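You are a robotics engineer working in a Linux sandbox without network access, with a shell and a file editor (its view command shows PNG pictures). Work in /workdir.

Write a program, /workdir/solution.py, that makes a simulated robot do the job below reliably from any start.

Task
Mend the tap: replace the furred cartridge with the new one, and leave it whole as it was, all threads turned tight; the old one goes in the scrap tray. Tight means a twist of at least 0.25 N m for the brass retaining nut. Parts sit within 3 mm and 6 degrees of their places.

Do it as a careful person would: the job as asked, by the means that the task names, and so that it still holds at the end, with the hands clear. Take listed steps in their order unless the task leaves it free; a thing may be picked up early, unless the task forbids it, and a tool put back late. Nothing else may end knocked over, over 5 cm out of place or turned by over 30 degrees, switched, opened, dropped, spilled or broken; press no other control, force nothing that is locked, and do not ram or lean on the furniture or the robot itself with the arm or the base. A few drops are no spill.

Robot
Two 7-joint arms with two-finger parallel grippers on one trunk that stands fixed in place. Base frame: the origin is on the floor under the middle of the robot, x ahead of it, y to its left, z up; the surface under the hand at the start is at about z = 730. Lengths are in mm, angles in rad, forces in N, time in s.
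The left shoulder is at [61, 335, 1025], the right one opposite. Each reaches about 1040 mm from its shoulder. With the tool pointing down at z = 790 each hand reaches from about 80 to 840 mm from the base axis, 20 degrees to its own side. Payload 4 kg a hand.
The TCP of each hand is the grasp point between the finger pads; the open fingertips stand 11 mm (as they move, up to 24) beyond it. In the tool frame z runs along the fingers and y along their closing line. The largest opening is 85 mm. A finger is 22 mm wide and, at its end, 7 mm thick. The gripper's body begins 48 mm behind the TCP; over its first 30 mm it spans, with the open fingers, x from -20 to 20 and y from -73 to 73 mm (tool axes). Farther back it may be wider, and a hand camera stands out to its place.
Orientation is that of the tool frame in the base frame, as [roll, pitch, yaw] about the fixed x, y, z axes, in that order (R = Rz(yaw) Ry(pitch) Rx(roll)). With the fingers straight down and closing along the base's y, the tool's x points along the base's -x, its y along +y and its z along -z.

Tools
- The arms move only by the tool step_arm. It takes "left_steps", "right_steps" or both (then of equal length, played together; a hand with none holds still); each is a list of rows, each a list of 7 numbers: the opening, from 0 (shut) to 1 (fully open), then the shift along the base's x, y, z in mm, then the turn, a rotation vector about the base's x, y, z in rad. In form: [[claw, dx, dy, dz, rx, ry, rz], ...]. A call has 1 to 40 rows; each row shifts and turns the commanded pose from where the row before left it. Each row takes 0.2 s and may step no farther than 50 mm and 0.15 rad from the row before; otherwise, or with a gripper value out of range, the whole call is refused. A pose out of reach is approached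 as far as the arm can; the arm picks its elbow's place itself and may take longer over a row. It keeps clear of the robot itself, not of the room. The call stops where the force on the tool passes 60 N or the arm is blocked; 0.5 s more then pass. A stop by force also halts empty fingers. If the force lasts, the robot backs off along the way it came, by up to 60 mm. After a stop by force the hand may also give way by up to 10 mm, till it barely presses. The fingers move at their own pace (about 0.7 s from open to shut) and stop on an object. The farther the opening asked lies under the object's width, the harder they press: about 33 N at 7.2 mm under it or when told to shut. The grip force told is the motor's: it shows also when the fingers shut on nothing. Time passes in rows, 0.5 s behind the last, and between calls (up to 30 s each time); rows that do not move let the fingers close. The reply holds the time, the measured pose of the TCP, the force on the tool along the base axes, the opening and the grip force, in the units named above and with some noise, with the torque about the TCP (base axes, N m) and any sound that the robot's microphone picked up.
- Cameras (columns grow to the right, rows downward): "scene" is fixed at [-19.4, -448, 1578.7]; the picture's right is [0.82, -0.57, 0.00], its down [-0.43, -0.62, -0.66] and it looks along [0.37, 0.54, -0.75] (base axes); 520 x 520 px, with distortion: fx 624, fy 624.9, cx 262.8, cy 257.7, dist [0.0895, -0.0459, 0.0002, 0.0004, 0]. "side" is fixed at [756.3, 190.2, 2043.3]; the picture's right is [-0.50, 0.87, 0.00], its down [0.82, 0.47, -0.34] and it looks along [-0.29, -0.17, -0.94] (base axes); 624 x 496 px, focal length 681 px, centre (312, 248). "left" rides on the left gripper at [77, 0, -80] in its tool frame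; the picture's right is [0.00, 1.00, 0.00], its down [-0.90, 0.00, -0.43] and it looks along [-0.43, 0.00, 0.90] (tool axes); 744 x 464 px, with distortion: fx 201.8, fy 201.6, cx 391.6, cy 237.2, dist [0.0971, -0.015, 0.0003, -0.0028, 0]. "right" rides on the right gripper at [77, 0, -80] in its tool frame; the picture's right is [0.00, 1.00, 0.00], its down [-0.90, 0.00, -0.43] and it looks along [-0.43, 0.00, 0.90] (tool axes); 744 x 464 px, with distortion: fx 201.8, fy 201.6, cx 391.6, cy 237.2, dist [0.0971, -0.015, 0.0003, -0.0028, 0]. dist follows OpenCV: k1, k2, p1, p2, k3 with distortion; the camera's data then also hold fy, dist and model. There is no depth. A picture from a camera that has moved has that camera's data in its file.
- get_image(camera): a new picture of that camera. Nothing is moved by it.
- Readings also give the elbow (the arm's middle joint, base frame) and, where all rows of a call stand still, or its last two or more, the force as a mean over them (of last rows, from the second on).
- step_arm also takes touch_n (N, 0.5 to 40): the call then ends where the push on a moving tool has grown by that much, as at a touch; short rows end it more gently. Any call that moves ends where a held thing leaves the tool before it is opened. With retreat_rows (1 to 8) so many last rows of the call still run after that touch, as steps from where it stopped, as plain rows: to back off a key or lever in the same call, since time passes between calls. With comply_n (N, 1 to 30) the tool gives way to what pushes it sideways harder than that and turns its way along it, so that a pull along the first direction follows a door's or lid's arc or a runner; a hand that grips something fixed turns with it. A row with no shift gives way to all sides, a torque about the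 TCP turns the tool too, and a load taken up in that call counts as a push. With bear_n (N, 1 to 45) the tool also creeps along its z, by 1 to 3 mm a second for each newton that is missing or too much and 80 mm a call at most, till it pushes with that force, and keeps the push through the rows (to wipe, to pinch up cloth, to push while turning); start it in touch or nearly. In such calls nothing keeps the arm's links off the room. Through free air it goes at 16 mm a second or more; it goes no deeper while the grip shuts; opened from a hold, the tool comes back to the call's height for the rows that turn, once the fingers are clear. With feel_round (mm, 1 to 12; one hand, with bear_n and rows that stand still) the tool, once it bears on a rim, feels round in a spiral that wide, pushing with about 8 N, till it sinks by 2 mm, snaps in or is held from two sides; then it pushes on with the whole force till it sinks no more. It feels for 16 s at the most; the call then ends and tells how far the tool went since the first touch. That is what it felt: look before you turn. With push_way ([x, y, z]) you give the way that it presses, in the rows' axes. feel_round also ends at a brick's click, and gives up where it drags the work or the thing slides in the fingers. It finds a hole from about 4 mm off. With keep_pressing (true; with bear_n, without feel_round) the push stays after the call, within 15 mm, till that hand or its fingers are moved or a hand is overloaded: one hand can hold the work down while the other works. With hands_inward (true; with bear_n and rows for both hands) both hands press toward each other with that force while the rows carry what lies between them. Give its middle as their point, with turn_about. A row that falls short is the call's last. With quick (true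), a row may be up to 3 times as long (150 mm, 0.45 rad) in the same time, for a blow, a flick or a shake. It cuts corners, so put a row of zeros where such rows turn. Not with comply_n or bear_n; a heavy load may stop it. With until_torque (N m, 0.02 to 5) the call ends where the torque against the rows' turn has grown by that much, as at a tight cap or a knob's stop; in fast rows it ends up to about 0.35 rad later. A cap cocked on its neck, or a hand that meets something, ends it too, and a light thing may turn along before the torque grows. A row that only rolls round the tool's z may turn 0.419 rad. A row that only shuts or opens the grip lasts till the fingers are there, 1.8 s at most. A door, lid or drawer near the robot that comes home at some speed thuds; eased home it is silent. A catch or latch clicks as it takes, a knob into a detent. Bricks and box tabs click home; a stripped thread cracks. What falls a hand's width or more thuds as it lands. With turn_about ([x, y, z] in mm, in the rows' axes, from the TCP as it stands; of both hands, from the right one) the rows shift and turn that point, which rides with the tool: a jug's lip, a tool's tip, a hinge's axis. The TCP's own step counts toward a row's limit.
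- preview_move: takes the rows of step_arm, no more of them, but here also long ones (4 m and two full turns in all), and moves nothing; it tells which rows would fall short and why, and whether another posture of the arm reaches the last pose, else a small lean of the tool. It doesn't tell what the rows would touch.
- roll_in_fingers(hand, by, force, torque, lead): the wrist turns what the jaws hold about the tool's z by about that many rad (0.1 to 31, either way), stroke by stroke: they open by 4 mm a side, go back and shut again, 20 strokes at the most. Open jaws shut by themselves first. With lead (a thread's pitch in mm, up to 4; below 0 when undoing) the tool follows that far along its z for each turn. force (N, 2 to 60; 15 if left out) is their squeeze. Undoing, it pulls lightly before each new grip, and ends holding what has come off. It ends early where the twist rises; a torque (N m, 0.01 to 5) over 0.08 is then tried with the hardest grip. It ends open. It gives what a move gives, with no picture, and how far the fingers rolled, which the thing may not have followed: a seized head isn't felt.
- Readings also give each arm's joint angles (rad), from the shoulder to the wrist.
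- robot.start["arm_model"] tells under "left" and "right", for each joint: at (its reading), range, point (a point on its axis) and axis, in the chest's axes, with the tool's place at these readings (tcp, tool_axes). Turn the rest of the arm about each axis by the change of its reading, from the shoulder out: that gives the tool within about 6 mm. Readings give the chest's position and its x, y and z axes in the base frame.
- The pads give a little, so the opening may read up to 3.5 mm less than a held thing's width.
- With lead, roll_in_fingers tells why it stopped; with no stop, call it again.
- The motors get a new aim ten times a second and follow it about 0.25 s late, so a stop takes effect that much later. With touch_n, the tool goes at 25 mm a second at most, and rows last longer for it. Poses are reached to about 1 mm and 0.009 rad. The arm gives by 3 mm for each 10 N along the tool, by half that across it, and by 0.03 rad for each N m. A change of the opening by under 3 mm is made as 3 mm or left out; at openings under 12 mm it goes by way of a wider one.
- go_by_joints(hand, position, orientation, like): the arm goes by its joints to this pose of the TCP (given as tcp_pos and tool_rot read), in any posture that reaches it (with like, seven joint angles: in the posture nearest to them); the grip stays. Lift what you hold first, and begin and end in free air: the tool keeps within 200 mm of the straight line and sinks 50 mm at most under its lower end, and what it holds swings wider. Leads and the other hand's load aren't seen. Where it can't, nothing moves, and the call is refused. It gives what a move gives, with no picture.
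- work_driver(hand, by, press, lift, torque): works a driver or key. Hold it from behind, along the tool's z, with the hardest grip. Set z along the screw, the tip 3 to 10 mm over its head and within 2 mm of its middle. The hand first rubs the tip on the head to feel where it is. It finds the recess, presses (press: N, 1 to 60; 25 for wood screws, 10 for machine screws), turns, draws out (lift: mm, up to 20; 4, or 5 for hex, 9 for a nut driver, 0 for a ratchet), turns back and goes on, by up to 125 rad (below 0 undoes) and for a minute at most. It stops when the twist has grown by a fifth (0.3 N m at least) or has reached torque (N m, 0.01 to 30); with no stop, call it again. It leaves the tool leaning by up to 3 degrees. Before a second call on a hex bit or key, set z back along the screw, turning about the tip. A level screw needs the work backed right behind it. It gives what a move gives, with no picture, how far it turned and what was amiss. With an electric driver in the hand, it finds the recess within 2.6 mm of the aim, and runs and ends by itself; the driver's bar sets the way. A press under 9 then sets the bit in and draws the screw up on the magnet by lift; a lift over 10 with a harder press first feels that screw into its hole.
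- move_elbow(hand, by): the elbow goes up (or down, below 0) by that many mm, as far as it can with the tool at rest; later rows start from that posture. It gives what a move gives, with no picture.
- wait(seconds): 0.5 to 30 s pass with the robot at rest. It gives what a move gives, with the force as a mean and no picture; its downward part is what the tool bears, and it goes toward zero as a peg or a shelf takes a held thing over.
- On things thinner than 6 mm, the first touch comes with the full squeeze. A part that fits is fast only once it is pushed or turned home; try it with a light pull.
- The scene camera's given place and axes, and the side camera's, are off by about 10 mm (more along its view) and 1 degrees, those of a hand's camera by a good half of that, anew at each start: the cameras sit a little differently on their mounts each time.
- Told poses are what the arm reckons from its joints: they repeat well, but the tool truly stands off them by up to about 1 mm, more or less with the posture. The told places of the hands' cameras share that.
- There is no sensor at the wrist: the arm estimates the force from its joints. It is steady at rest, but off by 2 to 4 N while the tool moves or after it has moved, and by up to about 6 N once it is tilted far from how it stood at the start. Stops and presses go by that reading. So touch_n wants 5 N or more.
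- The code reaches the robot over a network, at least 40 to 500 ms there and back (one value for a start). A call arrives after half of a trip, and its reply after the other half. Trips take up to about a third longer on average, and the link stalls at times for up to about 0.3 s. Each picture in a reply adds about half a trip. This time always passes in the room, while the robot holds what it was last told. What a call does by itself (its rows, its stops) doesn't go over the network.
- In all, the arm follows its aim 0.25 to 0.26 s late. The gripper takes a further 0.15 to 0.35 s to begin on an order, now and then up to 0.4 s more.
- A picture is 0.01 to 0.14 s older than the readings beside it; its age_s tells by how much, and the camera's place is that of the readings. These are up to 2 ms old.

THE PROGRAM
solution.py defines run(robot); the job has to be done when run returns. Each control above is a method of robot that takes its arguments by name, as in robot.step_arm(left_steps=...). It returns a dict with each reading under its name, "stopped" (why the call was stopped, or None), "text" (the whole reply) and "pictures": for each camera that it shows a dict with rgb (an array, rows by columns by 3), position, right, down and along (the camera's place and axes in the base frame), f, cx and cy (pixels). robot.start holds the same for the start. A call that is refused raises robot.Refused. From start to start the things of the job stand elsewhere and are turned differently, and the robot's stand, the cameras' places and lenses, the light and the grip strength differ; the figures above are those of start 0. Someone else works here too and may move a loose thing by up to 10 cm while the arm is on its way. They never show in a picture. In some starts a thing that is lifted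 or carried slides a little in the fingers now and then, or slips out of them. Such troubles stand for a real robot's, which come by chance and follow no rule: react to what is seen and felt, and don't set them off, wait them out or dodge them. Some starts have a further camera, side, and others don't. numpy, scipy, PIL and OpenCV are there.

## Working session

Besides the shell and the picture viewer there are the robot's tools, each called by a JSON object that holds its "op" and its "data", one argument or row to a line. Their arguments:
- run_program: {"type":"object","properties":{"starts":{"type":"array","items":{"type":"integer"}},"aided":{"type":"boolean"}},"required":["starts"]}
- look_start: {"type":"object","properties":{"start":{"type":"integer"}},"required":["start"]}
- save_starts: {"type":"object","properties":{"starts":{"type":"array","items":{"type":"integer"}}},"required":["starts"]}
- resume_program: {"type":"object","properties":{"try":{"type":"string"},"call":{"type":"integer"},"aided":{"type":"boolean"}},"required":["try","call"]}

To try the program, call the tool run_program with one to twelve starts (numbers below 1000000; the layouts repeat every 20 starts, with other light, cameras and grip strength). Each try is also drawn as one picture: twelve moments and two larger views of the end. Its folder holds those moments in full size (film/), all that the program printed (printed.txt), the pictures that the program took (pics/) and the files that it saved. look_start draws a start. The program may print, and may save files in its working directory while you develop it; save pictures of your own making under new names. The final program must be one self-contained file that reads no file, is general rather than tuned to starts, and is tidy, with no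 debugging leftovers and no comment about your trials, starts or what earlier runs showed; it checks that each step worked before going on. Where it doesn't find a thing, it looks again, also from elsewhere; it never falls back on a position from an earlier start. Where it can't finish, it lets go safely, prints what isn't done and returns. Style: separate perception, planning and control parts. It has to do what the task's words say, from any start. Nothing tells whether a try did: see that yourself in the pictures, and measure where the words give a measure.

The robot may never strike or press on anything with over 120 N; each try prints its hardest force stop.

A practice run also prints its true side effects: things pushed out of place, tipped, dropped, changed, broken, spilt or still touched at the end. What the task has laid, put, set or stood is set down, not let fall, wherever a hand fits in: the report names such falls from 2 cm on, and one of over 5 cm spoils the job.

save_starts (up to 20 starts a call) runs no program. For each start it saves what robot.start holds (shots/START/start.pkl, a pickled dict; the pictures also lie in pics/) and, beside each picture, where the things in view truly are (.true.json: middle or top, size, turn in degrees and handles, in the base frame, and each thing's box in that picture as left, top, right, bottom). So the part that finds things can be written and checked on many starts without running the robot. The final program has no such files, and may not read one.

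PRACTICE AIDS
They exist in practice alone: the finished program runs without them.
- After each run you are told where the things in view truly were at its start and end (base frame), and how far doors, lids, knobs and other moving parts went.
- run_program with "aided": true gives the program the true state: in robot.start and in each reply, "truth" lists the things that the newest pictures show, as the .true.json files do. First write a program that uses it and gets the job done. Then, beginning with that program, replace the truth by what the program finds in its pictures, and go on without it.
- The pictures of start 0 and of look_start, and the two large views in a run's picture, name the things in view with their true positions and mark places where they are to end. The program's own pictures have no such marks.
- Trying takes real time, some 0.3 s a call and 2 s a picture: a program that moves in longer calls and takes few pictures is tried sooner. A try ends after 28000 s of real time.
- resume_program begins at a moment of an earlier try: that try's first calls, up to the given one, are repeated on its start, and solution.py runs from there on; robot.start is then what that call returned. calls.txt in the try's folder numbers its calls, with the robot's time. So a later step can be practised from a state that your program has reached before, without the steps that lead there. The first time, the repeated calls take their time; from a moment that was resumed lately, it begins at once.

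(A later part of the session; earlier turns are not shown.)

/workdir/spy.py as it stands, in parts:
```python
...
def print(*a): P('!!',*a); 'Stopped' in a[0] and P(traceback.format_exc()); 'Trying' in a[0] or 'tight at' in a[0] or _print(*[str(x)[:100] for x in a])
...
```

{"op": "run_program", "data": {
  "starts": [1207,1208,1209,1210,1211,1212,1213,1214,1220,1221,1222,1223]
}}

```text
start 1207: the program ran to its end; ended at 708 s after 447 calls; force stops 0; side effects: none; picture: runs/056_start1207/film.png
truly, at the start (base frame, mm): new cartridge middle [374.0, 402.0, 777.0], turned -66.0 degrees; chrome dome cover middle [481.0, 80.0, 845.0], turned -90.0 degrees; chrome tap lever middle [450.0, 80.0, 881.0], turned -90.0 degrees; scrap tray top [387.0, -233.0, 734.0], turned -97.0 degrees; spares board middle [406.0, 396.0, 734.0], turned -100.0 degrees; scrap tray middle [387.0, -233.0, 744.0], turned -97.0 degrees; mixer tap body middle [465.0, 80.0, 783.0], turned -90.0 degrees; mixer tap leaflet middle [781.0, 145.0, 863.0], turned -100.0 degrees
truly, at the end (base frame, mm): new cartridge middle [481.0, 80.0, 841.0], turned -67.0 degrees; red limiter ring middle [481.0, 80.0, 855.0], turned -90.0 degrees; chrome dome cover middle [481.0, 80.0, 845.0], turned -60.0 degrees; chrome tap lever middle [450.0, 80.0, 881.0], turned -90.0 degrees; furred cartridge middle [388.0, -233.0, 773.0], turned -90.0 degrees; scrap tray top [387.0, -233.0, 734.0], turned -97.0 degrees; spares board middle [406.0, 396.0, 734.0], turned -100.0 degrees; scrap tray middle [387.0, -233.0, 744.0], turned -97.0 degrees; mixer tap body middle [465.0, 80.0, 783.0], turned -90.0 degrees; mixer tap leaflet middle [781.0, 145.0, 863.0], turned -100.0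 degrees
Trying again: the fingers shut to 0.0 mm on the pressure ring
The nut is tight at 0.68 N m.
The tap is mended.

start 1208: the program ran to its end; ended at 680 s after 438 calls; force stops 0; side effects: none; picture: runs/056_start1208/film.png
truly, at the start (base frame, mm): new cartridge middle [576.0, 320.0, 769.0], turned -19.0 degrees; chrome dome cover middle [531.0, 80.0, 845.0], turned -90.0 degrees; chrome tap lever middle [500.0, 80.0, 881.0], turned -90.0 degrees; scrap tray top [465.0, -201.0, 734.0], turned -54.0 degrees; spares board middle [455.0, 322.0, 734.0], turned -63.0 degrees; mixer tap body middle [515.0, 80.0, 783.0], turned -90.0 degrees; scrap tray middle [465.0, -201.0, 744.0], turned -54.0 degrees; mixer tap leaflet middle [792.0, 37.0, 863.0], turned -99.0 degrees
truly, at the end (base frame, mm): new cartridge middle [532.0, 80.0, 841.0], turned -20.0 degrees; red limiter ring middle [531.0, 80.0, 855.0], turned -74.0 degrees; chrome dome cover middle [531.0, 80.0, 845.0], turned -91.0 degrees; chrome tap lever middle [500.0, 80.0, 881.0], turned -89.0 degrees; furred cartridge middle [467.0, -202.0, 773.0], turned -90.0 degrees; scrap tray top [465.0, -201.0, 734.0], turned -54.0 degrees; spares board middle [455.0, 322.0, 734.0], turned -63.0 degrees; scrap tray middle [465.0, -201.0, 744.0], turned -54.0 degrees; mixer tap body middle [515.0, 80.0, 783.0], turned -90.0 degrees
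The nut is tight at 0.83 N m.
The tap is mended.

start 1209: the program ran to its end; ended at 757 s after 426 calls; force stops 0; side effects: none; picture: runs/056_start1209/film.png
truly, at the start (base frame, mm): new cartridge middle [373.0, 127.0, 769.0], turned -105.0 degrees; chrome dome cover middle [531.0, -120.0, 845.0], turned -90.0 degrees; chrome tap lever middle [500.0, -120.0, 881.0], turned -90.0 degrees; scrap tray top [549.0, -430.0, 734.0], turned -100.0 degrees; spares board middle [513.0, 153.0, 734.0], turned -68.0 degrees; scrap tray middle [549.0, -430.0, 744.0], turned -100.0 degrees; mixer tap body middle [515.0, -120.0, 783.0], turned -90.0 degrees; mixer tap leaflet middle [778.0, -19.0, 863.0], turned -93.0 degrees
truly, at the end (base frame, mm): new cartridge middle [531.0, -120.0, 841.0], turned -105.0 degrees; red limiter ring middle [531.0, -120.0, 855.0], turned -90.0 degrees; brass retaining nut middle [531.0, -120.0, 838.0], turned -113.0 degrees; chrome dome cover middle [531.0, -120.0, 845.0], turned -120.0 degrees; chrome tap lever middle [500.0, -119.0, 881.0], turned -91.0 degrees; furred cartridge middle [549.0, -430.0, 773.0], turned -90.0 degrees; scrap tray top [549.0, -430.0, 734.0], turned -100.0 degrees; scrap tray middle [549.0, -430.0, 744.0], turned -100.0 degrees; mixer tap body middle [515.0, -120.0, 783.0], turned -90.0 degrees; spares board middle [513.0, 153.0, 734.0], turned -68.0 degrees
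The nut is tight at 0.48 N m.
The tap is mended.

start 1210: the program ran to its end; ended at 719 s after 436 calls; force stops 0; side effects: none; picture: runs/056_start1210/film.png
truly, at the start (base frame, mm): new cartridge middle [417.0, 271.0, 777.0], turned 142.0 degrees; chrome dome cover middle [581.0, -20.0, 845.0], turned -90.0 degrees; chrome tap lever middle [550.0, -20.0, 881.0], turned -90.0 degrees; scrap tray top [609.0, -295.0, 734.0], turned -89.0 degrees; spares board middle [478.0, 246.0, 734.0], turned -69.0 degrees; mixer tap body middle [565.0, -20.0, 783.0], turned -90.0 degrees; scrap tray middle [609.0, -295.0, 744.0], turned -89.0 degrees
truly, at the end (base frame, mm): new cartridge middle [582.0, -20.0, 841.0], turned 142.0 degrees; chrome dome cover middle [581.0, -20.0, 845.0], turned -89.0 degrees; chrome tap lever middle [550.0, -23.0, 881.0], turned -85.0 degrees; furred cartridge middle [610.0, -295.0, 773.0], turned -90.0 degrees; scrap tray top [609.0, -295.0, 734.0], turned -89.0 degrees; spares board middle [478.0, 246.0, 734.0], turned -69.0 degrees; scrap tray middle [609.0, -295.0, 744.0], turned -89.0 degrees
The nut is tight at 0.47 N m.
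The tap is mended.

start 1211: the program ran to its end; ended at 734 s after 446 calls; force stops 0; side effects: none; picture: runs/056_start1211/film.png
truly, at the start (base frame, mm): new cartridge middle [309.0, 318.0, 769.0], turned -158.0 degrees; chrome dome cover middle [481.0, -20.0, 845.0], turned -90.0 degrees; chrome tap lever middle [450.0, -20.0, 881.0], turned -90.0 degrees; scrap tray top [337.0, -271.0, 734.0], turned -76.0 degrees; spares board middle [509.0, 208.0, 734.0], turned -91.0 degrees; mixer tap body middle [465.0, -20.0, 783.0], turned -90.0 degrees; scrap tray middle [337.0, -271.0, 744.0], turned -76.0 degrees; mixer tap leaflet middle [734.0, -118.0, 863.0], turned -83.0 degrees
truly, at the end (base frame, mm): new cartridge middle [481.0, -19.0, 841.0], turned -159.0 degrees; chrome dome cover middle [480.0, -20.0, 845.0], turned -90.0 degrees; chrome tap lever middle [449.0, -19.0, 881.0], turned -90.0 degrees; furred cartridge middle [336.0, -271.0, 773.0], turned -90.0 degrees; scrap tray top [337.0, -271.0, 734.0], turned -76.0 degrees; spares board middle [509.0, 208.0, 734.0], turned -91.0 degrees; scrap tray middle [337.0, -271.0, 744.0], turned -76.0 degrees; mixer tap leaflet middle [734.0, -118.0, 863.0], turned -83.0 degrees
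The nut is tight at 0.67 N m.
The tap is mended.

start 1212: the program ran to its end; ended at 775 s after 444 calls; force stops 0; side effects: none; picture: runs/056_start1212/film.png
truly, at the start (base frame, mm): new cartridge middle [667.0, 298.0, 769.0], turned 144.0 degrees; chrome dome cover middle [631.0, 30.0, 845.0], turned -90.0 degrees; chrome tap lever middle [600.0, 30.0, 881.0], turned -90.0 degrees; scrap tray top [542.0, -301.0, 734.0], turned -91.0 degrees; spares board middle [479.0, 292.0, 734.0], turned -87.0 degrees; mixer tap body middle [615.0, 30.0, 783.0], turned -90.0 degrees; scrap tray middle [542.0, -301.0, 744.0], turned -91.0 degrees
truly, at the end (base frame, mm): new cartridge middle [631.0, 30.0, 841.0], turned 146.0 degrees; chrome dome cover middle [631.0, 30.0, 845.0], turned -90.0 degrees; chrome tap lever middle [600.0, 30.0, 881.0], turned -90.0 degrees; furred cartridge middle [547.0, -302.0, 773.0], turned -90.0 degrees; scrap tray top [542.0, -301.0, 734.0], turned -91.0 degrees; spares board middle [479.0, 292.0, 734.0], turned -87.0 degrees; scrap tray middle [542.0, -301.0, 744.0], turned -91.0 degrees
Trying again: the left hand did not arrive (stopped in row 1 (left hand): the held thing left the tool; the commanded pose is now the measured one)
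The nut is tight at 0.63 N m.
The tap is mended.

start 1213: the program ran to its end; ended at 649 s after 425 calls; force stops 0; side effects: none; picture: runs/056_start1213/film.png
truly, at the start (base frame, mm): new cartridge middle [534.0, 270.0, 769.0], turned 174.0 degrees; chrome dome cover middle [481.0, -120.0, 845.0], turned -90.0 degrees; chrome tap lever middle [450.0, -120.0, 881.0], turned -90.0 degrees; scrap tray top [439.0, -395.0, 734.0], turned -100.0 degrees; scrap tray middle [439.0, -395.0, 744.0], turned -100.0 degrees; mixer tap body middle [465.0, -120.0, 783.0], turned -90.0 degrees; spares board middle [410.0, 215.0, 734.0], turned -57.0 degrees; mixer tap leaflet middle [775.0, -188.0, 863.0], turned -99.0 degrees
truly, at the end (base frame, mm): new cartridge middle [482.0, -120.0, 841.0], turned 173.0 degrees; chrome dome cover middle [481.0, -120.0, 845.0], turned -60.0 degrees; chrome tap lever middle [450.0, -120.0, 881.0], turned -90.0 degrees; furred cartridge middle [439.0, -395.0, 773.0], turned -90.0 degrees; scrap tray top [439.0, -395.0, 734.0], turned -100.0 degrees; scrap tray middle [439.0, -395.0, 744.0], turned -100.0 degrees; spares board middle [410.0, 215.0, 734.0], turned -57.0 degrees; mixer tap body middle [465.0, -120.0, 783.0], turned -90.0 degrees; mixer tap leaflet middle [775.0, -188.0, 863.0], turned -99.0 degrees
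The nut is tight at 0.61 N m.
The tap is mended.

start 1214: the program ran to its end; ended at 682 s after 431 calls; force stops 0; side effects: none; picture: runs/056_start1214/film.png
truly, at the start (base frame, mm): new cartridge middle [381.0, 110.0, 777.0], turned -8.0 degrees; chrome dome cover middle [481.0, -120.0, 845.0], turned -90.0 degrees; chrome tap lever middle [450.0, -120.0, 881.0], turned -90.0 degrees; scrap tray top [500.0, -426.0, 734.0], turned -83.0 degrees; scrap tray middle [500.0, -426.0, 744.0], turned -83.0 degrees; mixer tap body middle [465.0, -120.0, 783.0], turned -90.0 degrees; mixer tap leaflet middle [763.0, -134.0, 863.0], turned -93.0 degrees; spares board middle [400.0, 140.0, 734.0], turned -116.0 degrees
truly, at the end (base frame, mm): new cartridge middle [481.0, -120.0, 841.0], turned -10.0 degrees; red limiter ring middle [481.0, -120.0, 855.0], turned -90.0 degrees; brass retaining nut middle [481.0, -120.0, 838.0], turned -127.0 degrees; chrome dome cover middle [481.0, -120.0, 845.0], turned -121.0 degrees; chrome tap lever middle [450.0, -120.0, 881.0], turned -90.0 degrees; furred cartridge middle [502.0, -427.0, 773.0], turned -90.0 degrees; scrap tray top [500.0, -426.0, 734.0], turned -83.0 degrees; scrap tray middle [500.0, -426.0, 744.0], turned -83.0 degrees; mixer tap body middle [465.0, -120.0, 783.0], turned -90.0 degrees; spares board middle [400.0, 140.0, 734.0], turned -116.0 degrees; mixer tap leaflet middle [763.0, -134.0, 863.0], turned -93.0 degrees
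The nut is tight at 0.71 N m.
The tap is mended.

start 1220: the program ran to its end; ended at 938 s after 484 calls; force stops 0; side effects: none; picture: runs/056_start1220/film.png
truly, at the start (base frame, mm): new cartridge middle [309.0, 232.0, 747.0], turned 56.0 degrees; chrome dome cover middle [431.0, -20.0, 845.0], turned -90.0 degrees; chrome tap lever middle [400.0, -20.0, 881.0], turned -90.0 degrees; scrap tray top [407.0, -274.0, 734.0], turned -119.0 degrees; spares board middle [428.0, 207.0, 734.0], turned -126.0 degrees; scrap tray middle [407.0, -274.0, 744.0], turned -119.0 degrees; mixer tap body middle [415.0, -20.0, 783.0], turned -90.0 degrees; mixer tap leaflet middle [694.0, 91.0, 863.0], turned -95.0 degrees
truly, at the end (base frame, mm): new cartridge middle [432.0, -20.0, 841.0], turned 167.0 degrees; chrome dome cover middle [432.0, -20.0, 845.0], turned -89.0 degrees; chrome tap lever middle [401.0, -19.0, 881.0], turned -91.0 degrees; furred cartridge middle [407.0, -274.0, 773.0], turned -90.0 degrees; scrap tray top [407.0, -274.0, 734.0], turned -119.0 degrees; scrap tray middle [407.0, -274.0, 744.0], turned -119.0 degrees; spares board middle [428.0, 207.0, 734.0], turned -126.0 degrees; mixer tap leaflet middle [694.0, 91.0, 863.0], turned -95.0 degrees
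The nut is tight at 0.48 N m.
The tap is mended.

start 1221: the program ran to its end; ended at 726 s after 441 calls; force stops 0; side effects: none; picture: runs/056_start1221/film.png
truly, at the start (base frame, mm): new cartridge middle [552.0, 160.0, 769.0], turned -35.0 degrees; chrome dome cover middle [581.0, -70.0, 845.0], turned -90.0 degrees; chrome tap lever middle [550.0, -70.0, 881.0], turned -90.0 degrees; scrap tray top [530.0, -333.0, 734.0], turned -127.0 degrees; scrap tray middle [530.0, -333.0, 744.0], turned -127.0 degrees; mixer tap body middle [565.0, -70.0, 783.0], turned -90.0 degrees; spares board middle [592.0, 263.0, 734.0], turned -128.0 degrees
truly, at the end (base frame, mm): new cartridge middle [581.0, -70.0, 841.0], turned -35.0 degrees; chrome dome cover middle [581.0, -70.0, 845.0], turned -89.0 degrees; chrome tap lever middle [549.0, -70.0, 881.0], turned -90.0 degrees; furred cartridge middle [530.0, -333.0, 773.0], turned -90.0 degrees; scrap tray top [530.0, -333.0, 734.0], turned -127.0 degrees; scrap tray middle [530.0, -333.0, 744.0], turned -127.0 degrees; spares board middle [592.0, 263.0, 734.0], turned -128.0 degrees; mixer tap body middle [565.0, -70.0, 783.0], turned -90.0 degrees
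The nut is tight at 0.67 N m.
The tap is mended.

start 1222: the program ran to its end; ended at 683 s after 428 calls; force stops 0; side effects: none; picture: runs/056_start1222/film.png
truly, at the start (base frame, mm): new cartridge middle [367.0, 184.0, 769.0], turned 95.0 degrees; chrome dome cover middle [531.0, -70.0, 845.0], turned -90.0 degrees; chrome tap lever middle [500.0, -70.0, 881.0], turned -90.0 degrees; scrap tray top [505.0, -385.0, 734.0], turned -85.0 degrees; scrap tray middle [505.0, -385.0, 744.0], turned -85.0 degrees; mixer tap body middle [515.0, -70.0, 783.0], turned -90.0 degrees; spares board middle [499.0, 164.0, 734.0], turned -71.0 degrees; mixer tap leaflet middle [817.0, -116.0, 863.0], turned -78.0 degrees
truly, at the end (base frame, mm): new cartridge middle [532.0, -70.0, 841.0], turned 94.0 degrees; red limiter ring middle [531.0, -69.0, 855.0], turned -90.0 degrees; brass retaining nut middle [531.0, -70.0, 838.0], turned -127.0 degrees; chrome dome cover middle [531.0, -70.0, 845.0], turned -89.0 degrees; chrome tap lever middle [500.0, -70.0, 881.0], turned -90.0 degrees; furred cartridge middle [506.0, -385.0, 773.0], turned -90.0 degrees; scrap tray top [505.0, -385.0, 734.0], turned -85.0 degrees; scrap tray middle [505.0, -385.0, 744.0], turned -85.0 degrees; spares board middle [499.0, 164.0, 734.0], turned -71.0 degrees; mixer tap body middle [515.0, -70.0, 783.0], turned -90.0 degrees
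The nut is tight at 0.70 N m.
The tap is mended.

start 1223: the program ran to its end; ended at 733 s after 436 calls; force stops 0; side effects: none; picture: runs/056_start1223/film.png
truly, at the start (base frame, mm): new cartridge middle [484.0, 341.0, 747.0], turned -38.0 degrees; chrome dome cover middle [581.0, -20.0, 845.0], turned -90.0 degrees; chrome tap lever middle [550.0, -20.0, 881.0], turned -90.0 degrees; scrap tray top [484.0, -320.0, 734.0], turned -116.0 degrees; spares board middle [435.0, 235.0, 734.0], turned -128.0 degrees; scrap tray middle [484.0, -320.0, 744.0], turned -116.0 degrees; mixer tap body middle [565.0, -20.0, 783.0], turned -90.0 degrees
truly, at the end (base frame, mm): new cartridge middle [581.0, -19.0, 841.0], turned 173.0 degrees; chrome dome cover middle [580.0, -19.0, 845.0], turned -90.0 degrees; chrome tap lever middle [549.0, -20.0, 881.0], turned -88.0 degrees; furred cartridge middle [485.0, -320.0, 773.0], turned -90.0 degrees; scrap tray top [484.0, -320.0, 734.0], turned -116.0 degrees; scrap tray middle [484.0, -320.0, 744.0], turned -116.0 degrees; spares board middle [435.0, 235.0, 734.0], turned -128.0 degrees
The nut is tight at 0.71 N m.
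The tap is mended.
```

```bash
cd /workdir && cp solution.py final_b.py && ls runs/056_start1210 runs/056_start1210/film && cat src/p8*.py
```

```text
runs/056_start1210:
calls.txt
film
film.png
pics
printed.txt
solution.py

runs/056_start1210/film:
00_0s.png
01_30s.png
02_80s.png
03_117s.png
04_146s.png
05_186s.png
06_233s.png
07_292s.png
08_367s.png
09_478s.png
10_590s.png
11_719s.png
# ======================================================================================================================
# Control: the job
# ======================================================================================================================

class Lost(Exception):
    """The job cannot go on."""


class Job:
    """Takes the tap apart and puts it together again, checking each step."""

    PITCH, STROKE = 1.5, 4.2        # the nut's thread in mm, and the turn of one stroke in rad
    TIGHT = 0.35                    # the twist in N m that the nut has to have borne
    ASIDES = ((0, 0), (0, 0), (-1.5, 0), (1.5, 0), (0, -1.5), (0, 1.5), (-3, 0), (3, 0))    # aims for a part that snags

    def __init__(self, robot):
        self.robot, self.scene = robot, Scene()
        self.arms = [Arm(robot, "right"), Arm(robot, "left")]
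        self.cameras = {}
        self.carrier = self.load = None     # the arm that carries a part, and that part in its tool frame
        self.steadier = None                # the arm that holds the tap down
        self.missing = {}                   # the things that have to be found anew, and where they last were
        self.pick, self.failures = Pose(), []   # the grip last chosen, and those that came to nothing

    # Getting about

    def planner(self, part=None):
        return Planner(self.scene, self.arms, part)

    def route(self, arm, goal, planner=None):
        return (planner or self.planner()).route(arm, goal, self.load if arm is self.carrier else None)

    def travel(self, arm, goal, planner=None):
        arm.travel(*self.route(arm, goal, planner))

    def send_home(self, arm):
        """Along a route as far as the arm gets, and from high up by the joints."""
        if not arm.is_home():
            arm.move(*self.route(arm, arm.home))
            while arm.stopped or not self.is_high(arm):
                if arm.stopped or not arm.climb():
                    raise Setback(f"the {arm.hand} hand does not get clear ({arm.stopped})")
            arm.go_home()

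    def is_high(self, arm):
        return arm.pose.pos[2] > self.scene.table + 290

    def other(self, arm):
        return self.arms[arm is self.arms[0]]

    # Looking

    def picture(self, arm):
        return self.robot.get_image(camera=arm.hand)["pictures"][arm.hand]

    def look(self, arm):
        return self.cameras[arm].view(self.picture(arm), [arm.body(), self.other(arm).body()])

    def look_at(self, point, lean=0.0):
        """A view by the nearer hand from that point, or from as near to it as the hand can get."""
        arm = min(self.arms, key=lambda arm: np.linalg.norm(point - arm.shoulder))
        self.send_home(self.other(arm))
        arm.claw, planner = OPEN, self.planner()
        self.travel(arm, planner.vantage(arm, Pose(point, attitude(0, [0, -lean, 0]))), planner)
        return self.look(arm)

    def calibrate(self, arm):
        """Take pictures of the table till they tell how the hand's camera sits. Gives them as views."""
        pictures, hands = [], []
        for pose in (arm.home, Pose([520, 190 * arm.side, 1090], attitude(0, [0, -0.45, 0])),
                     arm.home.raised(-100), Pose(arm.home.pos, attitude(-0.8 * arm.side))):
            arm.travel(pose)
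            pictures.append(self.picture(arm))
            hands.append(arm.body())
            if len(pictures) > 1:
                self.cameras[arm] = HandCamera(pictures, hands[0].pose, self.scene.table)
                if self.cameras[arm].trusted:
                    break
        arm.travel(arm.home)
        return [self.cameras[arm].view(picture, [hand]) for picture, hand in zip(pictures, hands)]

    def survey(self):
        """Map the table and find what stands on it."""
        for arm in self.arms:
            arm.go_home()
        views = [view for arm in self.arms for view in self.calibrate(arm)]
        self.scene.map_table(views)
        for thing in (TAP, TRAY, BOARD, NEW):
            if not self.scene.spot(thing, views) and thing is not BOARD:
                self.find(thing, np.array([480.0, 0.0, 0.0]))
            if thing is TAP:
                self.scene.map_background()

    def find(self, thing, near):
        """Look for a thing from above that place, then from elsewhere, till close views confirm it."""
        if thing is not TAP:
            self.scene.forget(thing)
        places = [near[:2], (480, 60), (480, -300), (480, 300), (330, -60), (600, -200), (600, 200), near[:2] - (60, 0)]
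        for place in places:
            view = self.look_at(np.array([*place, self.scene.table + 250]), 0.3)
            for aside, body in itertools.product((35, 90), self.scene.suspects(thing, view)):
                above = np.array([*body.middle()[:2], body.skin()[:, 2].max() + 90])
                views = [self.look_at(above + [0, aside * side, 0]) for side in (-1, 1)]
                if self.scene.examine(thing, views, body.middle()):
                    return
        raise Lost(f"the {thing.name} is not to be found")

    def sight(self, thing, view):
        """Check that a thing is about where it was, and note where exactly."""
        thing = TAP if thing in self.scene.mounted else thing
        if not self.scene.follow(thing, view):
            self.missing[thing] = self.scene.bodies[thing].middle()
            raise Setback(f"the {thing.name} is not where it was")

    def sight_load(self, part, view):
        """Check that the part is still in the fingers, and note how."""
        arm = self.carrier
        match = self.scene.held(part, self.load.moved(arm.pose), view, arm.pose)
        if match.merit < SURE or arm.opening < 3:
            raise Setback(f"the {part.name} is not in the fingers as it was")
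        self.load = match.body.moved(arm.pose.inverse())

    # Taking

    def choose(self, part, goal, arms):
        """The best move that the robot can make with the other arm out of its way, but none that has failed twice."""
        planner = self.planner(part)
        for move in first(30, planner.plans(arms, goal)):
            if sum(move.pick.is_near(failure, 5) for failure in self.failures) >= 2:
                continue
            if not self.steadier:
                self.send_home(self.other(move.arm))
            if move.arm.can_pass(planner.stations(move)[:3 if self.steadier else None]):
                self.pick = move.pick
                return move, planner
        self.missing[part], self.failures = self.scene.bodies[part].middle(), []
        raise Setback(f"there is no way to move the {part.name}")

    def approach(self, part, goal):
        """Bring a hand over the part, and make sure of the part's place from there. Gives the move to be made."""
        move, planner = self.choose(part, goal, self.arms)
        arm = move.arm
        if self.scene.is_fast(part, self.scene.bodies[part]) and part is not NUT:
            self.send_home(arm)
            self.steady(self.other(arm))
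        for _ in range(3):
            arm.claw = move.opening
            self.travel(arm, move.pick.raised(HOVER), planner)
            if not self.scene.is_hidden(part, self.scene.bodies[part], arm.pose):
                self.sight(part, self.look(arm))
            move, planner = self.choose(part, goal, [arm])
            if arm.pose.is_near(move.pick.raised(HOVER), 20):
                return move, planner
        self.missing[part] = self.scene.bodies[part].middle()
        raise Setback(f"the {part.name} does not stay put")

    def take(self, part, move):
        """Grip the part, free it if it is fast, and lift it clear."""
        arm, body = move.arm, self.scene.bodies[part]
        self.missing[part], fast = body.middle(), self.scene.is_fast(part, body)
        arm.claw = move.opening
        arm.travel(move.pick.raised(HOVER - 5))
        arm.travel(move.pick.raised(8), pace=5, touch_n=10)
        arm.travel(move.pick, pace=4, touch_n=10)
        arm.centre(move.pick)
        arm.grip(0)
        if not arm.holds(move.width):
            raise Setback(f"the fingers shut to {arm.opening} mm on the {part.name}")
        if not self.scene.is_hidden(part, body, arm.pose):
            match = self.scene.refine(part, body, [self.look(arm)], 6, 0.1)
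            if match.merit < LIKELY or np.linalg.norm(match.body.middle() - body.middle()) > 8:
                raise Setback(f"the {part.name} is not between the fingers as it should be")
            body = match.body
        load = body.moved(arm.pose.inverse())
        if fast and part is NUT:
            self.unscrew(move)
        elif fast:
            self.pull(part, move)
        self.scene.forget(part)
        lifted = arm.aim.raised(self.scene.way_out(load.moved(arm.pose)))
        arm.travel(lifted, lifted.shifted(self.scene.way_aside(load.moved(lifted).skin())), pace=5, touch_n=14)
        self.carrier, self.load = arm, load
        self.release_tap()

    def steady(self, arm):
        """Hold the tap's slab down with the shut fingertips, from the arm's own side."""
        arm.claw, rot = 0, attitude(0, [-0.55 * arm.side, 0, 0])

        def post(height):
            tip = self.scene.bodies[TAP].pose.outward(np.array([-46, 48 * arm.side, 26 + height]))
            return Pose(tip - rot[:, 2] * fingertip(0), rot)

        self.travel(arm, post(160))
        self.sight(TAP, self.look(arm))
        self.steadier = arm
        arm.travel(post(160), post(40), post(12))
        if not arm.feel(post(-12), 6):
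            raise Setback("the slab was not felt")
        for _ in range(6):
            if arm.support < 14:
                arm.rise(-1.5)

    def release_tap(self):
        """Draw back the hand that holds the tap down."""
        arm, self.steadier = self.steadier, None
        if arm:
            clear = arm.aim.raised(15).backed(200)
            if not arm.move(arm.aim.raised(15), clear):
                arm.travel(clear)
            self.send_home(arm)

    def pull(self, part, move):
        arm = move.arm
        start = arm.pose.pos[2]
        while arm.holds(move.width) and arm.support > -48 and not arm.stopped:
            arm.rise(2)
            if "pop" in arm.heard or arm.pose.pos[2] - start > 15:
                return
        raise Setback(f"the {part.name} does not come off")

    def regrip(self, move, wound):
        """Let go of the nut, turn the hand till it is wound so far, and grip again. Gives the twist read when open."""
        arm = move.arm
        arm.grip(move.opening)
        arm.roll(wound - arm.wound(arm.aim))
        arm.centre(Pose(self.scene.seat(NUT).pos, arm.aim.rot))
        slack = arm.twist
        arm.grip(0)
        return slack

    def unscrew(self, move):
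        """Undo the nut stroke by stroke till it follows a light pull."""
        arm = move.arm
        for _ in range(10):
            height, support = arm.pose.pos[2], arm.support
            arm.rise(4)
            if arm.pose.pos[2] - height > 2.5 and support - arm.support < 5:
                return
            arm.rise(-4)
            self.regrip(move, -self.STROKE / 2)
            arm.roll(self.STROKE, self.PITCH)
        raise Setback("the nut does not come off")

    def drag(self, part, move):
        """Press on the part with the shut fingertips and draw it along. It has to be found anew after that."""
        arm, shift = move.arm, move.put.middle() - self.scene.bodies[part].middle()
        self.missing[part] = move.put.middle()
        arm.travel(move.pick.raised(HOVER - 5))
        if arm.feel(move.pick.raised(-20), 6):
            arm.move(arm.aim.shifted(shift * [1, 1, 0]), pace=5, bear_n=10)
        arm.rise(HOVER, pace=20)

    def hand_over(self, part, move):
        """Pass the part to the other hand, and turn that hand down."""
        giver, taker, pick = move.arm, move.sequel.arm, move.sequel.pick
        giver.travel(giver.aim.raised(MEETING[2] - giver.aim.pos[2]), move.place(self.load.pose))
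        self.sight_load(part, self.look(giver))
        giver.travel(move.place(self.load.pose))
        taker.claw = move.sequel.opening
        taker.travel(pick.backed(90))
        if taker.move(pick, pace=5, touch_n=10):
            taker.grip(0)
        leaver = giver if taker.holds(move.sequel.width) else taker
        leaver.grip(leaver.opening + 20)
        if leaver is giver:
            self.carrier, self.load = taker, self.load.moved(taker.pose.inverse() @ giver.pose)
        leaver.travel(leaver.aim.backed(90), pace=15)
        self.send_home(leaver)
        if leaver is taker:
            raise Setback(f"the other hand did not get hold of the {part.name}")
        taker.travel(Pose(taker.aim.pos, move.sequel.place(self.load.pose).rot))
        match = fit(self.load.moved(taker.pose), [self.look(taker)], [], shifts(3, np.eye(3)))
        self.load = match.body.moved(taker.pose.inverse())

    # Putting down

    def set_down(self, part, move, planner, base):
        """Lower the part till it rests on the table or, if that is the base, in the tray."""
        arm = move.arm
        for _ in range(4):
            self.travel(arm, move.place(self.load.pose).raised(32), planner)
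            view = self.look(arm)
            self.sight_load(part, view)
            if base is TRAY:
                before = self.scene.bodies[TRAY].pose.pos
                self.sight(TRAY, view)
                shift = self.scene.bodies[TRAY].pose.pos - before
                move, planner = replace(move, put=move.put.moved(Pose(shift))), self.planner(part)
                if np.linalg.norm(shift) > 12:
                    continue
            place = move.place(self.load.pose)
            arm.travel(place.raised(26))
            if arm.feel(place.raised(-12)) and abs(arm.pose.pos[2] - place.pos[2]) < 5 and arm.holds(move.width):
                self.open_hand(move)
                self.scene.note(part, move.put.pose)
                return
        raise Setback(f"the {part.name} does not come to rest where it should")

    def open_hand(self, move):
        move.arm.grip(move.opening)
        self.carrier = self.load = None
        move.arm.travel(move.arm.aim.raised(HOVER), pace=20)

    def insert(self, part, move, planner):
        """Line the part up with the tap as both show in one picture, and lower it till it rests."""
        arm = move.arm
        entry = self.scene.way_out(move.put)
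        for aside in self.ASIDES:
            before = move.put.pose.pos
            self.travel(arm, move.place(self.load.pose).shifted([-35, 0, entry + 5]), planner)
            view = self.look(arm)
            self.sight_load(part, view)
            self.sight(TAP, view)
            seat, planner = self.scene.seat(part), self.planner(part)
            move = replace(move, put=move.put.at(seat if part.symmetry else Pose(seat.pos, move.put.pose.rot)))
            if np.linalg.norm(seat.pos - before) > 10:
                continue
            place = move.place(self.load.pose).shifted([*aside, 0])
            arm.travel(place.raised(entry).shifted([-35, 0, 0]), place.raised(entry))
            for height in np.linspace(entry - 10, -5, int(entry / 14) + 2):
                arm.centre(place)
                if all(arm.feel(place.raised(height)) for _ in range(2)):
                    break
            if abs(arm.pose.pos[2] - place.pos[2] - part.proud) < 2.5 and arm.holds(move.width):
                return
            arm.travel(place.raised(entry), pace=5, touch_n=14)
        raise Setback(f"the {part.name} does not go onto the tap")

    def screw(self, move):
        """Run the nut down its thread, then twist it tight."""
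        arm = move.arm
        for stroke in range(10):
            self.regrip(move, self.STROKE / 2)
            arm.rise(-1)
            if arm.roll(-self.STROKE, self.PITCH, until_torque=0.45):
                arm.rise(1)
            elif (twist := self.tighten(move)) > self.TIGHT:
                if stroke < 2:
                    raise Setback("the nut sits cocked on its thread")
                print(f"The nut is tight at {twist:.2f} N m.")
                return
        raise Setback("the nut does not get tight")

    def tighten(self, move):
        """Twist the nut in small steps. Gives the twist that it bore, judged by what letting go relieves."""
        arm, slack = move.arm, self.regrip(move, 0)
        for _ in range(15):
            arm.roll(-0.025)
            if arm.twist - slack > self.TIGHT + 0.1:
                break
        taut = arm.twist
        arm.grip(move.opening)
        return taut - arm.twist

    def press(self, arm, part):
        """Press a part home with the fingertips, which are set to clear the spindle."""
        arm.grip(28 if part is DOME else 10)
        top = self.scene.seat(part).pos + UP * (part.height() + fingertip(arm.claw))
        arm.travel(Pose(top + UP * 10, arm.aim.rot))
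        if not arm.feel(arm.aim.raised(-24), 6):
            raise Setback(f"the {part.name} was not felt")
        for _ in range(12):
            if "snap" not in arm.heard and arm.support < 46:
                arm.rise(-3)
        clear = Pose(top + UP * 35, arm.aim.rot)
        if not arm.move(clear, pace=12):
            arm.travel(clear)

    def mount(self, part, move, planner):
        """Put the part in its place on the tap, make it fast and look that it sits there."""
        arm = move.arm
        self.insert(part, move, planner)
        self.carrier = self.load = None
        self.missing[part] = self.scene.seat(part).pos
        self.scene.note(part, self.scene.seat(part))
        if part is NUT:
            self.screw(move)
        self.open_hand(move)
        if part in (DOME, LEVER):
            self.press(arm, part)
        self.scene.mounted.append(part)
        if part is NUT:
            self.send_home(arm)
        self.travel(arm, Pose(self.scene.bodies[TAP].pose.pos + UP * 205, attitude(0)))
        view = self.look(arm)
        self.sight(TAP, view)
        if not self.scene.is_seated(part, view):
            raise Setback(f"the {part.name} does not sit in its place")

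    # The job as a whole

    def let_go(self, part=None):
        """Set down what is still carried, open the hands and take them home."""
        arm = self.carrier
        if arm:
            arm.grip(0)
            if arm.opening > 3:
                arm.move(*self.planner(part).way_down(arm, self.load))
                arm.feel(arm.aim.raised(self.scene.table - arm.aim.pos[2]))
            self.missing[part] = arm.pose.pos
        self.carrier = self.load = None
        for arm in self.arms:
            if arm is not self.steadier and not arm.is_home():
                arm.grip(max(arm.claw, arm.opening + 15))
                if not self.is_high(arm):
                    arm.climb()
        self.release_tap()
        for arm in self.arms:
            self.send_home(arm)

    def advance(self, part, goal):
        """Make one move with the part. Tells whether that was the last."""
        for arm in filter(Arm.is_cramped, self.arms):
            self.send_home(arm)
        for thing in sorted(self.missing, key=lambda thing: thing.seat):
            self.find(thing, self.missing[thing])
            del self.missing[thing]
        move, planner = self.approach(part, goal)
        if not move.width:
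            self.drag(part, move)
            return False
        self.take(part, move)
        if move.sequel:
            self.hand_over(part, move)
            move = replace(move.sequel, final=move.final)
        if move.final and goal is TAP:
            self.mount(part, move, planner)
        else:
            self.set_down(part, move, planner, goal if move.final else None)
            self.sight(part, self.look(move.arm))
        del self.missing[part]
        return move.final and (goal is not TRAY or self.scene.is_scrapped(part))

    def bring(self, part, goal):
        """Get a part to its goal (TAP, TRAY, or None for the table), however often it has to be taken anew."""
        self.failures = []
        for _ in range(12):
            try:
                if self.advance(part, goal):
                    return
            except (Setback, self.robot.Refused) as setback:
                print(f"Trying again: {setback}")
                self.failures.append(self.pick)
                with contextlib.suppress(Setback, self.robot.Refused):
                    self.let_go(part)
        raise Lost(f"the {part.name} could not be brought to its place")

    def check_tray(self):
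        """Look that the furred cartridge is still in the tray, and bring it back if not."""
        view = self.look_at(self.scene.bodies[TRAY].pose.pos + [-30, 0, 170])
        for thing in (TRAY, OLD):
            if not self.scene.follow(thing, view):
                self.find(thing, self.scene.bodies[thing].middle())
        if not self.scene.is_scrapped(OLD):
            self.bring(OLD, TRAY)


def run(robot):
    job = Job(robot)
    steps = [("survey the table", job.survey),
             *[(f"take off the {part.name}", job.bring, part, None) for part in COVERS],
             (f"scrap the {OLD.name}", job.bring, OLD, TRAY),
             *[(f"fit the {part.name}", job.bring, part, TAP) for part in (NEW, *reversed(COVERS))],
             ("check the tray", job.check_tray)]
    try:
        while steps:
            _, action, *arguments = steps[0]
            action(*arguments)
            steps.pop(0)
        print("The tap is mended.")
    except Exception as trouble:    # whatever ends the job, the hands still have to let go
        print(f"Stopped: {trouble}. Not done: {', '.join(step[0] for step in steps)}.")
    with contextlib.suppress(Setback, robot.Refused):
        job.let_go()
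```

```bash
cd /workdir && python - <<'E'
from PIL import Image, ImageDraw
import glob
ds=sorted(glob.glob('runs/056_start*'))
ims=[]
for d in ds:
    f=sorted(glob.glob(d+'/film/*'))
    im=Image.open(f[-1]).convert('RGB'); im.thumbnail((480,480)); ImageDraw.Draw(im).text((4,4),d[-4:],fill=(255,0,0)); ims.append(im)
w,h=ims[0].size
M=Image.new('RGB',(4*w,3*h))
for i,im in enumerate(ims): M.paste(im,((i%4)*w,(i//4)*h))
M.save('m056.png'); print(M.size)
E
```

```text
(1920, 900)
```

View /workdir/m056.png

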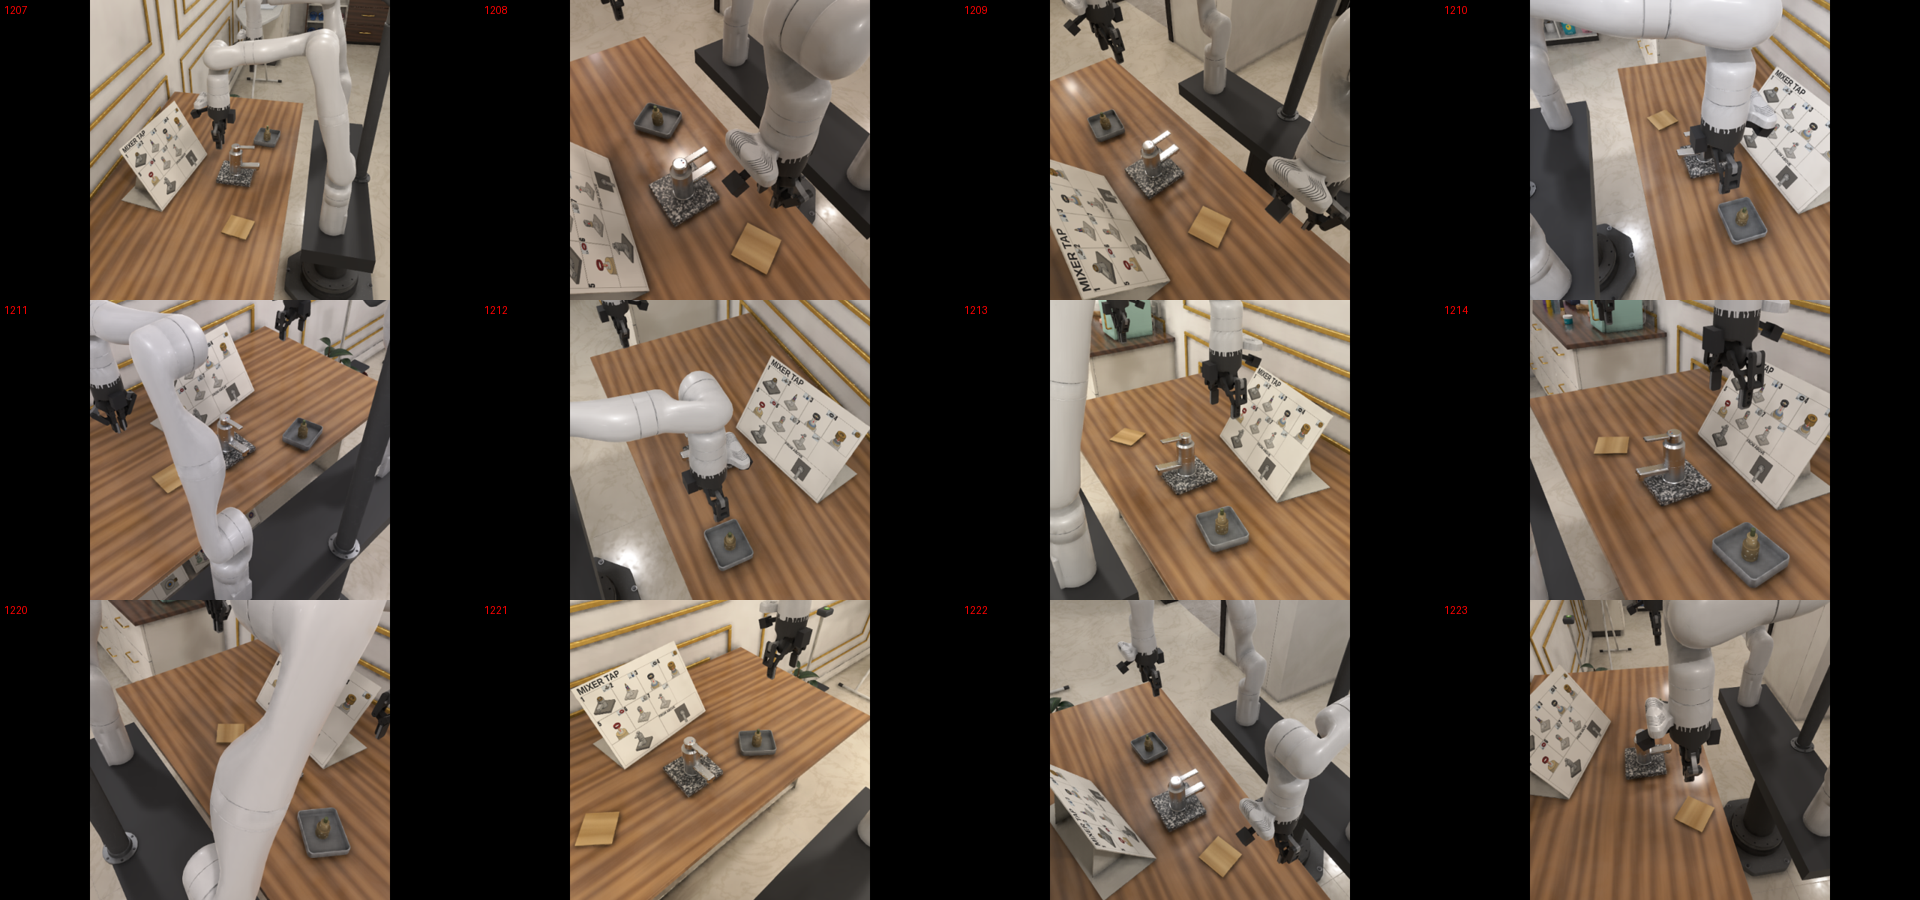

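```bash
cd /workdir && cat src/p4*.py | sed -n 1,400p; ls src; tail -40 runs/056_start1210/calls.txt | cut -c1-200; ls runs/056_start1210/pics | tail -8
```

```text
# ======================================================================================================================
# Perception: the things of the job
# ======================================================================================================================

UPRIGHT, LYING, UPSIDE_DOWN = (0, 0), (np.pi / 2, 0), (np.pi, 0)


@dataclass(eq=False)
class Thing:
    """What is known beforehand of a thing. Its frame stands on its foot, z along its axis."""
    name: str
    shape: Body
    colour: str
    symmetry: int = 0           # how often a full turn about z shows it the same; 0 for a round thing
    tilts: tuple = (UPRIGHT,)   # roll and pitch at which it may come to rest
    seat: float = 0.0           # the height of its foot in the whole tap
    grips: tuple = ()           # where to take it, standing and lying: height above its foot, width
    proud: float = 0.0          # how far it stands above its seat until it is pressed or screwed home

    def height(self):
        return self.shape.points[:, 2].max()

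    def rests(self):
        """A choice of the ways it may be turned at rest."""
        for tilt in self.tilts:
            span = 2 * np.pi / self.symmetry if self.symmetry else 2 * np.pi if tilt == LYING else 0.1
            yield from (Rotation.from_euler("xyz", [*tilt, yaw]).as_matrix() for yaw in np.arange(0, span, np.pi / 6))


def ring(name, colour, inner, outer, height, seat):
    shape = Lathe((inner, 0, colour), (outer, 0, colour), (outer, height, colour), (inner, height, colour))
    return Thing(name, Body(shape), colour, 0, (UPRIGHT, LYING), seat, ((height / 2, 2 * outer),))


def cartridge(name, body, neck, spindle):
    shape = Lathe((0, 0, body), (14.2, 0, body), (17.5, 3, neck), (17.5, 9.5, body), (17.5, 36.4, body),
                  (16.5, 37.2, body), (11, 37.2, neck), (11, 59.8, neck), (9.6, 61, neck), (4.8, 61, spindle),
                  (4.8, 78.2, spindle), (3.8, 79, spindle), (0, 79, None))
    return Thing(name, Body(shape), body, 0, (UPRIGHT, LYING), 72, ((49.5, 22), (20, 35)))


ANY_WAY = (UPRIGHT, LYING, UPSIDE_DOWN)
LEVER = Thing("lever", Body(
    Lathe((5, 0, "grey"), (18.5, 0, "grey"), (18.5, 19.5, "grey"), (16, 23.5, "grey"), (0, 23.5, None),
          (0, 14, None), (5, 14, None)),
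    Body(Block((-82, -15), (-9, 9), (-3, 3), "grey")).at(Pose(UP * 14.8, turn([0, 0.1, 0])))),
    "grey", 1, (UPRIGHT, (0, -0.29), (np.pi / 2, -0.12), (-np.pi / 2, -0.12), (np.pi, 0.03)), 138, ((11, 38),), 1.5)
LEVER_HANDLE = (-42, 17, 18)    # where to take its handle: along it, height above its foot, width
DOME = Thing("dome cover", Body(
    Lathe((26.5, 0, None), (29.1, 0, "grey"), (29.1, 34, "grey"), (24.3, 41.7, "grey"), (12.1, 44.1, None),
          (13.1, 42.1, "grey"), (22.8, 38.5, "grey"), (26.5, 31, "grey"))), "grey", 0, ANY_WAY, 92, ((20, 58),), 1.7)
NUT = Thing("retaining nut", Body(
    Lathe((22.5, 0, "brass"), (25, 0, "brass"), (25, 24.5, "brass"), (11.75, 24.5, None),
          (11.75, 21.3, "brass"), (22.5, 21.3, "brass"))), "brass", 0, ANY_WAY, 96, ((13, 50),), 4.6)
LIMITER = ring("limiter ring", "red", 11.9, 15.4, 9, 121)
PRESSURE_RING = ring("pressure ring", "black", 12.1, 17.35, 7.5, 109)
OLD = cartridge("furred cartridge", "olive", "olive", "olive")
NEW = cartridge("new cartridge", "blue", "grey", "brass")
RINGS = (LIMITER, PRESSURE_RING)
COVERS = (LEVER, DOME, LIMITER, NUT, PRESSURE_RING)     # from the top down

SLAB = Block((-74.5, 74.5), (-74.5, 74.5), (0, 20), "speckled")
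COLUMN = Lathe((0, 20, None), (31.5, 20, None), (31.5, 23, None), (28, 23, None), (28, 92, "grey"), (21.5, 92, None),
               (21.5, 105, "brass"), (18.3, 105, None), (18.3, 72, None), (0, 72, None))
SPOUT = Block((-107, -25), (-13, 13), (68, 82), "grey")
TAP = Thing("tap", Body(SLAB, COLUMN, SPOUT), "speckled", 1)
TRAY = Thing("scrap tray", Body(
    Block((-62, 62), (-51.5, 51.5), (0, 4), "grey"),
    *[Block((62 * side, 64.5 * side), (-54, 54), (0, 28)) for side in (-1, 1)],
    *[Block((-64.5, 64.5), (51.5 * side, 54 * side), (0, 28)) for side in (-1, 1)]), "grey", 2)
BOARD = Thing("spares board", Body(Block((-49.5, 49.5), (-49.5, 49.5), (0, 8), "board")), "board", 4)
p0_head.py
p1_camera.py
p2_shapes.py
p3_fit.py
p4_parts.py
p5_scene.py
p6_plan.py
p7_arm.py
p8_job.py
397 667.2 s get_image
398 667.5 s preview_move
399 668.3 s step_arm
400 670.8 s step_arm
401 671.9 s step_arm
402 673.1 s step_arm
403 673.3 s get_image
404 675.1 s step_arm
405 678.6 s step_arm
406 678.7 s get_image
407 680.4 s step_arm
408 681.6 s step_arm
409 683.0 s step_arm
410 683.9 s step_arm
411 684.7 s step_arm
412 686.1 s step_arm
413 687.6 s step_arm
414 688.8 s step_arm
415 690.0 s step_arm
416 691.5 s step_arm
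417 692.4 s step_arm
418 694.1 s step_arm
419 695.0 s step_arm
420 695.9 s step_arm
421 696.7 s step_arm
422 697.5 s step_arm
423 698.3 s step_arm
424 699.2 s step_arm
425 700.6 s step_arm
426 702.3 s step_arm
427 702.4 s get_image
428 707.5 s step_arm
429 708.5 s go_by_joints
430 712.6 s step_arm
431 712.7 s get_image
432 713.8 s step_arm
433 713.9 s preview_move
434 715.2 s step_arm
435 718.1 s step_arm
436 718.9 s go_by_joints
447_left.json
447_left.png
450_left.json
450_left.png
472_left.json
472_left.png
476_right.json
476_right.png
```

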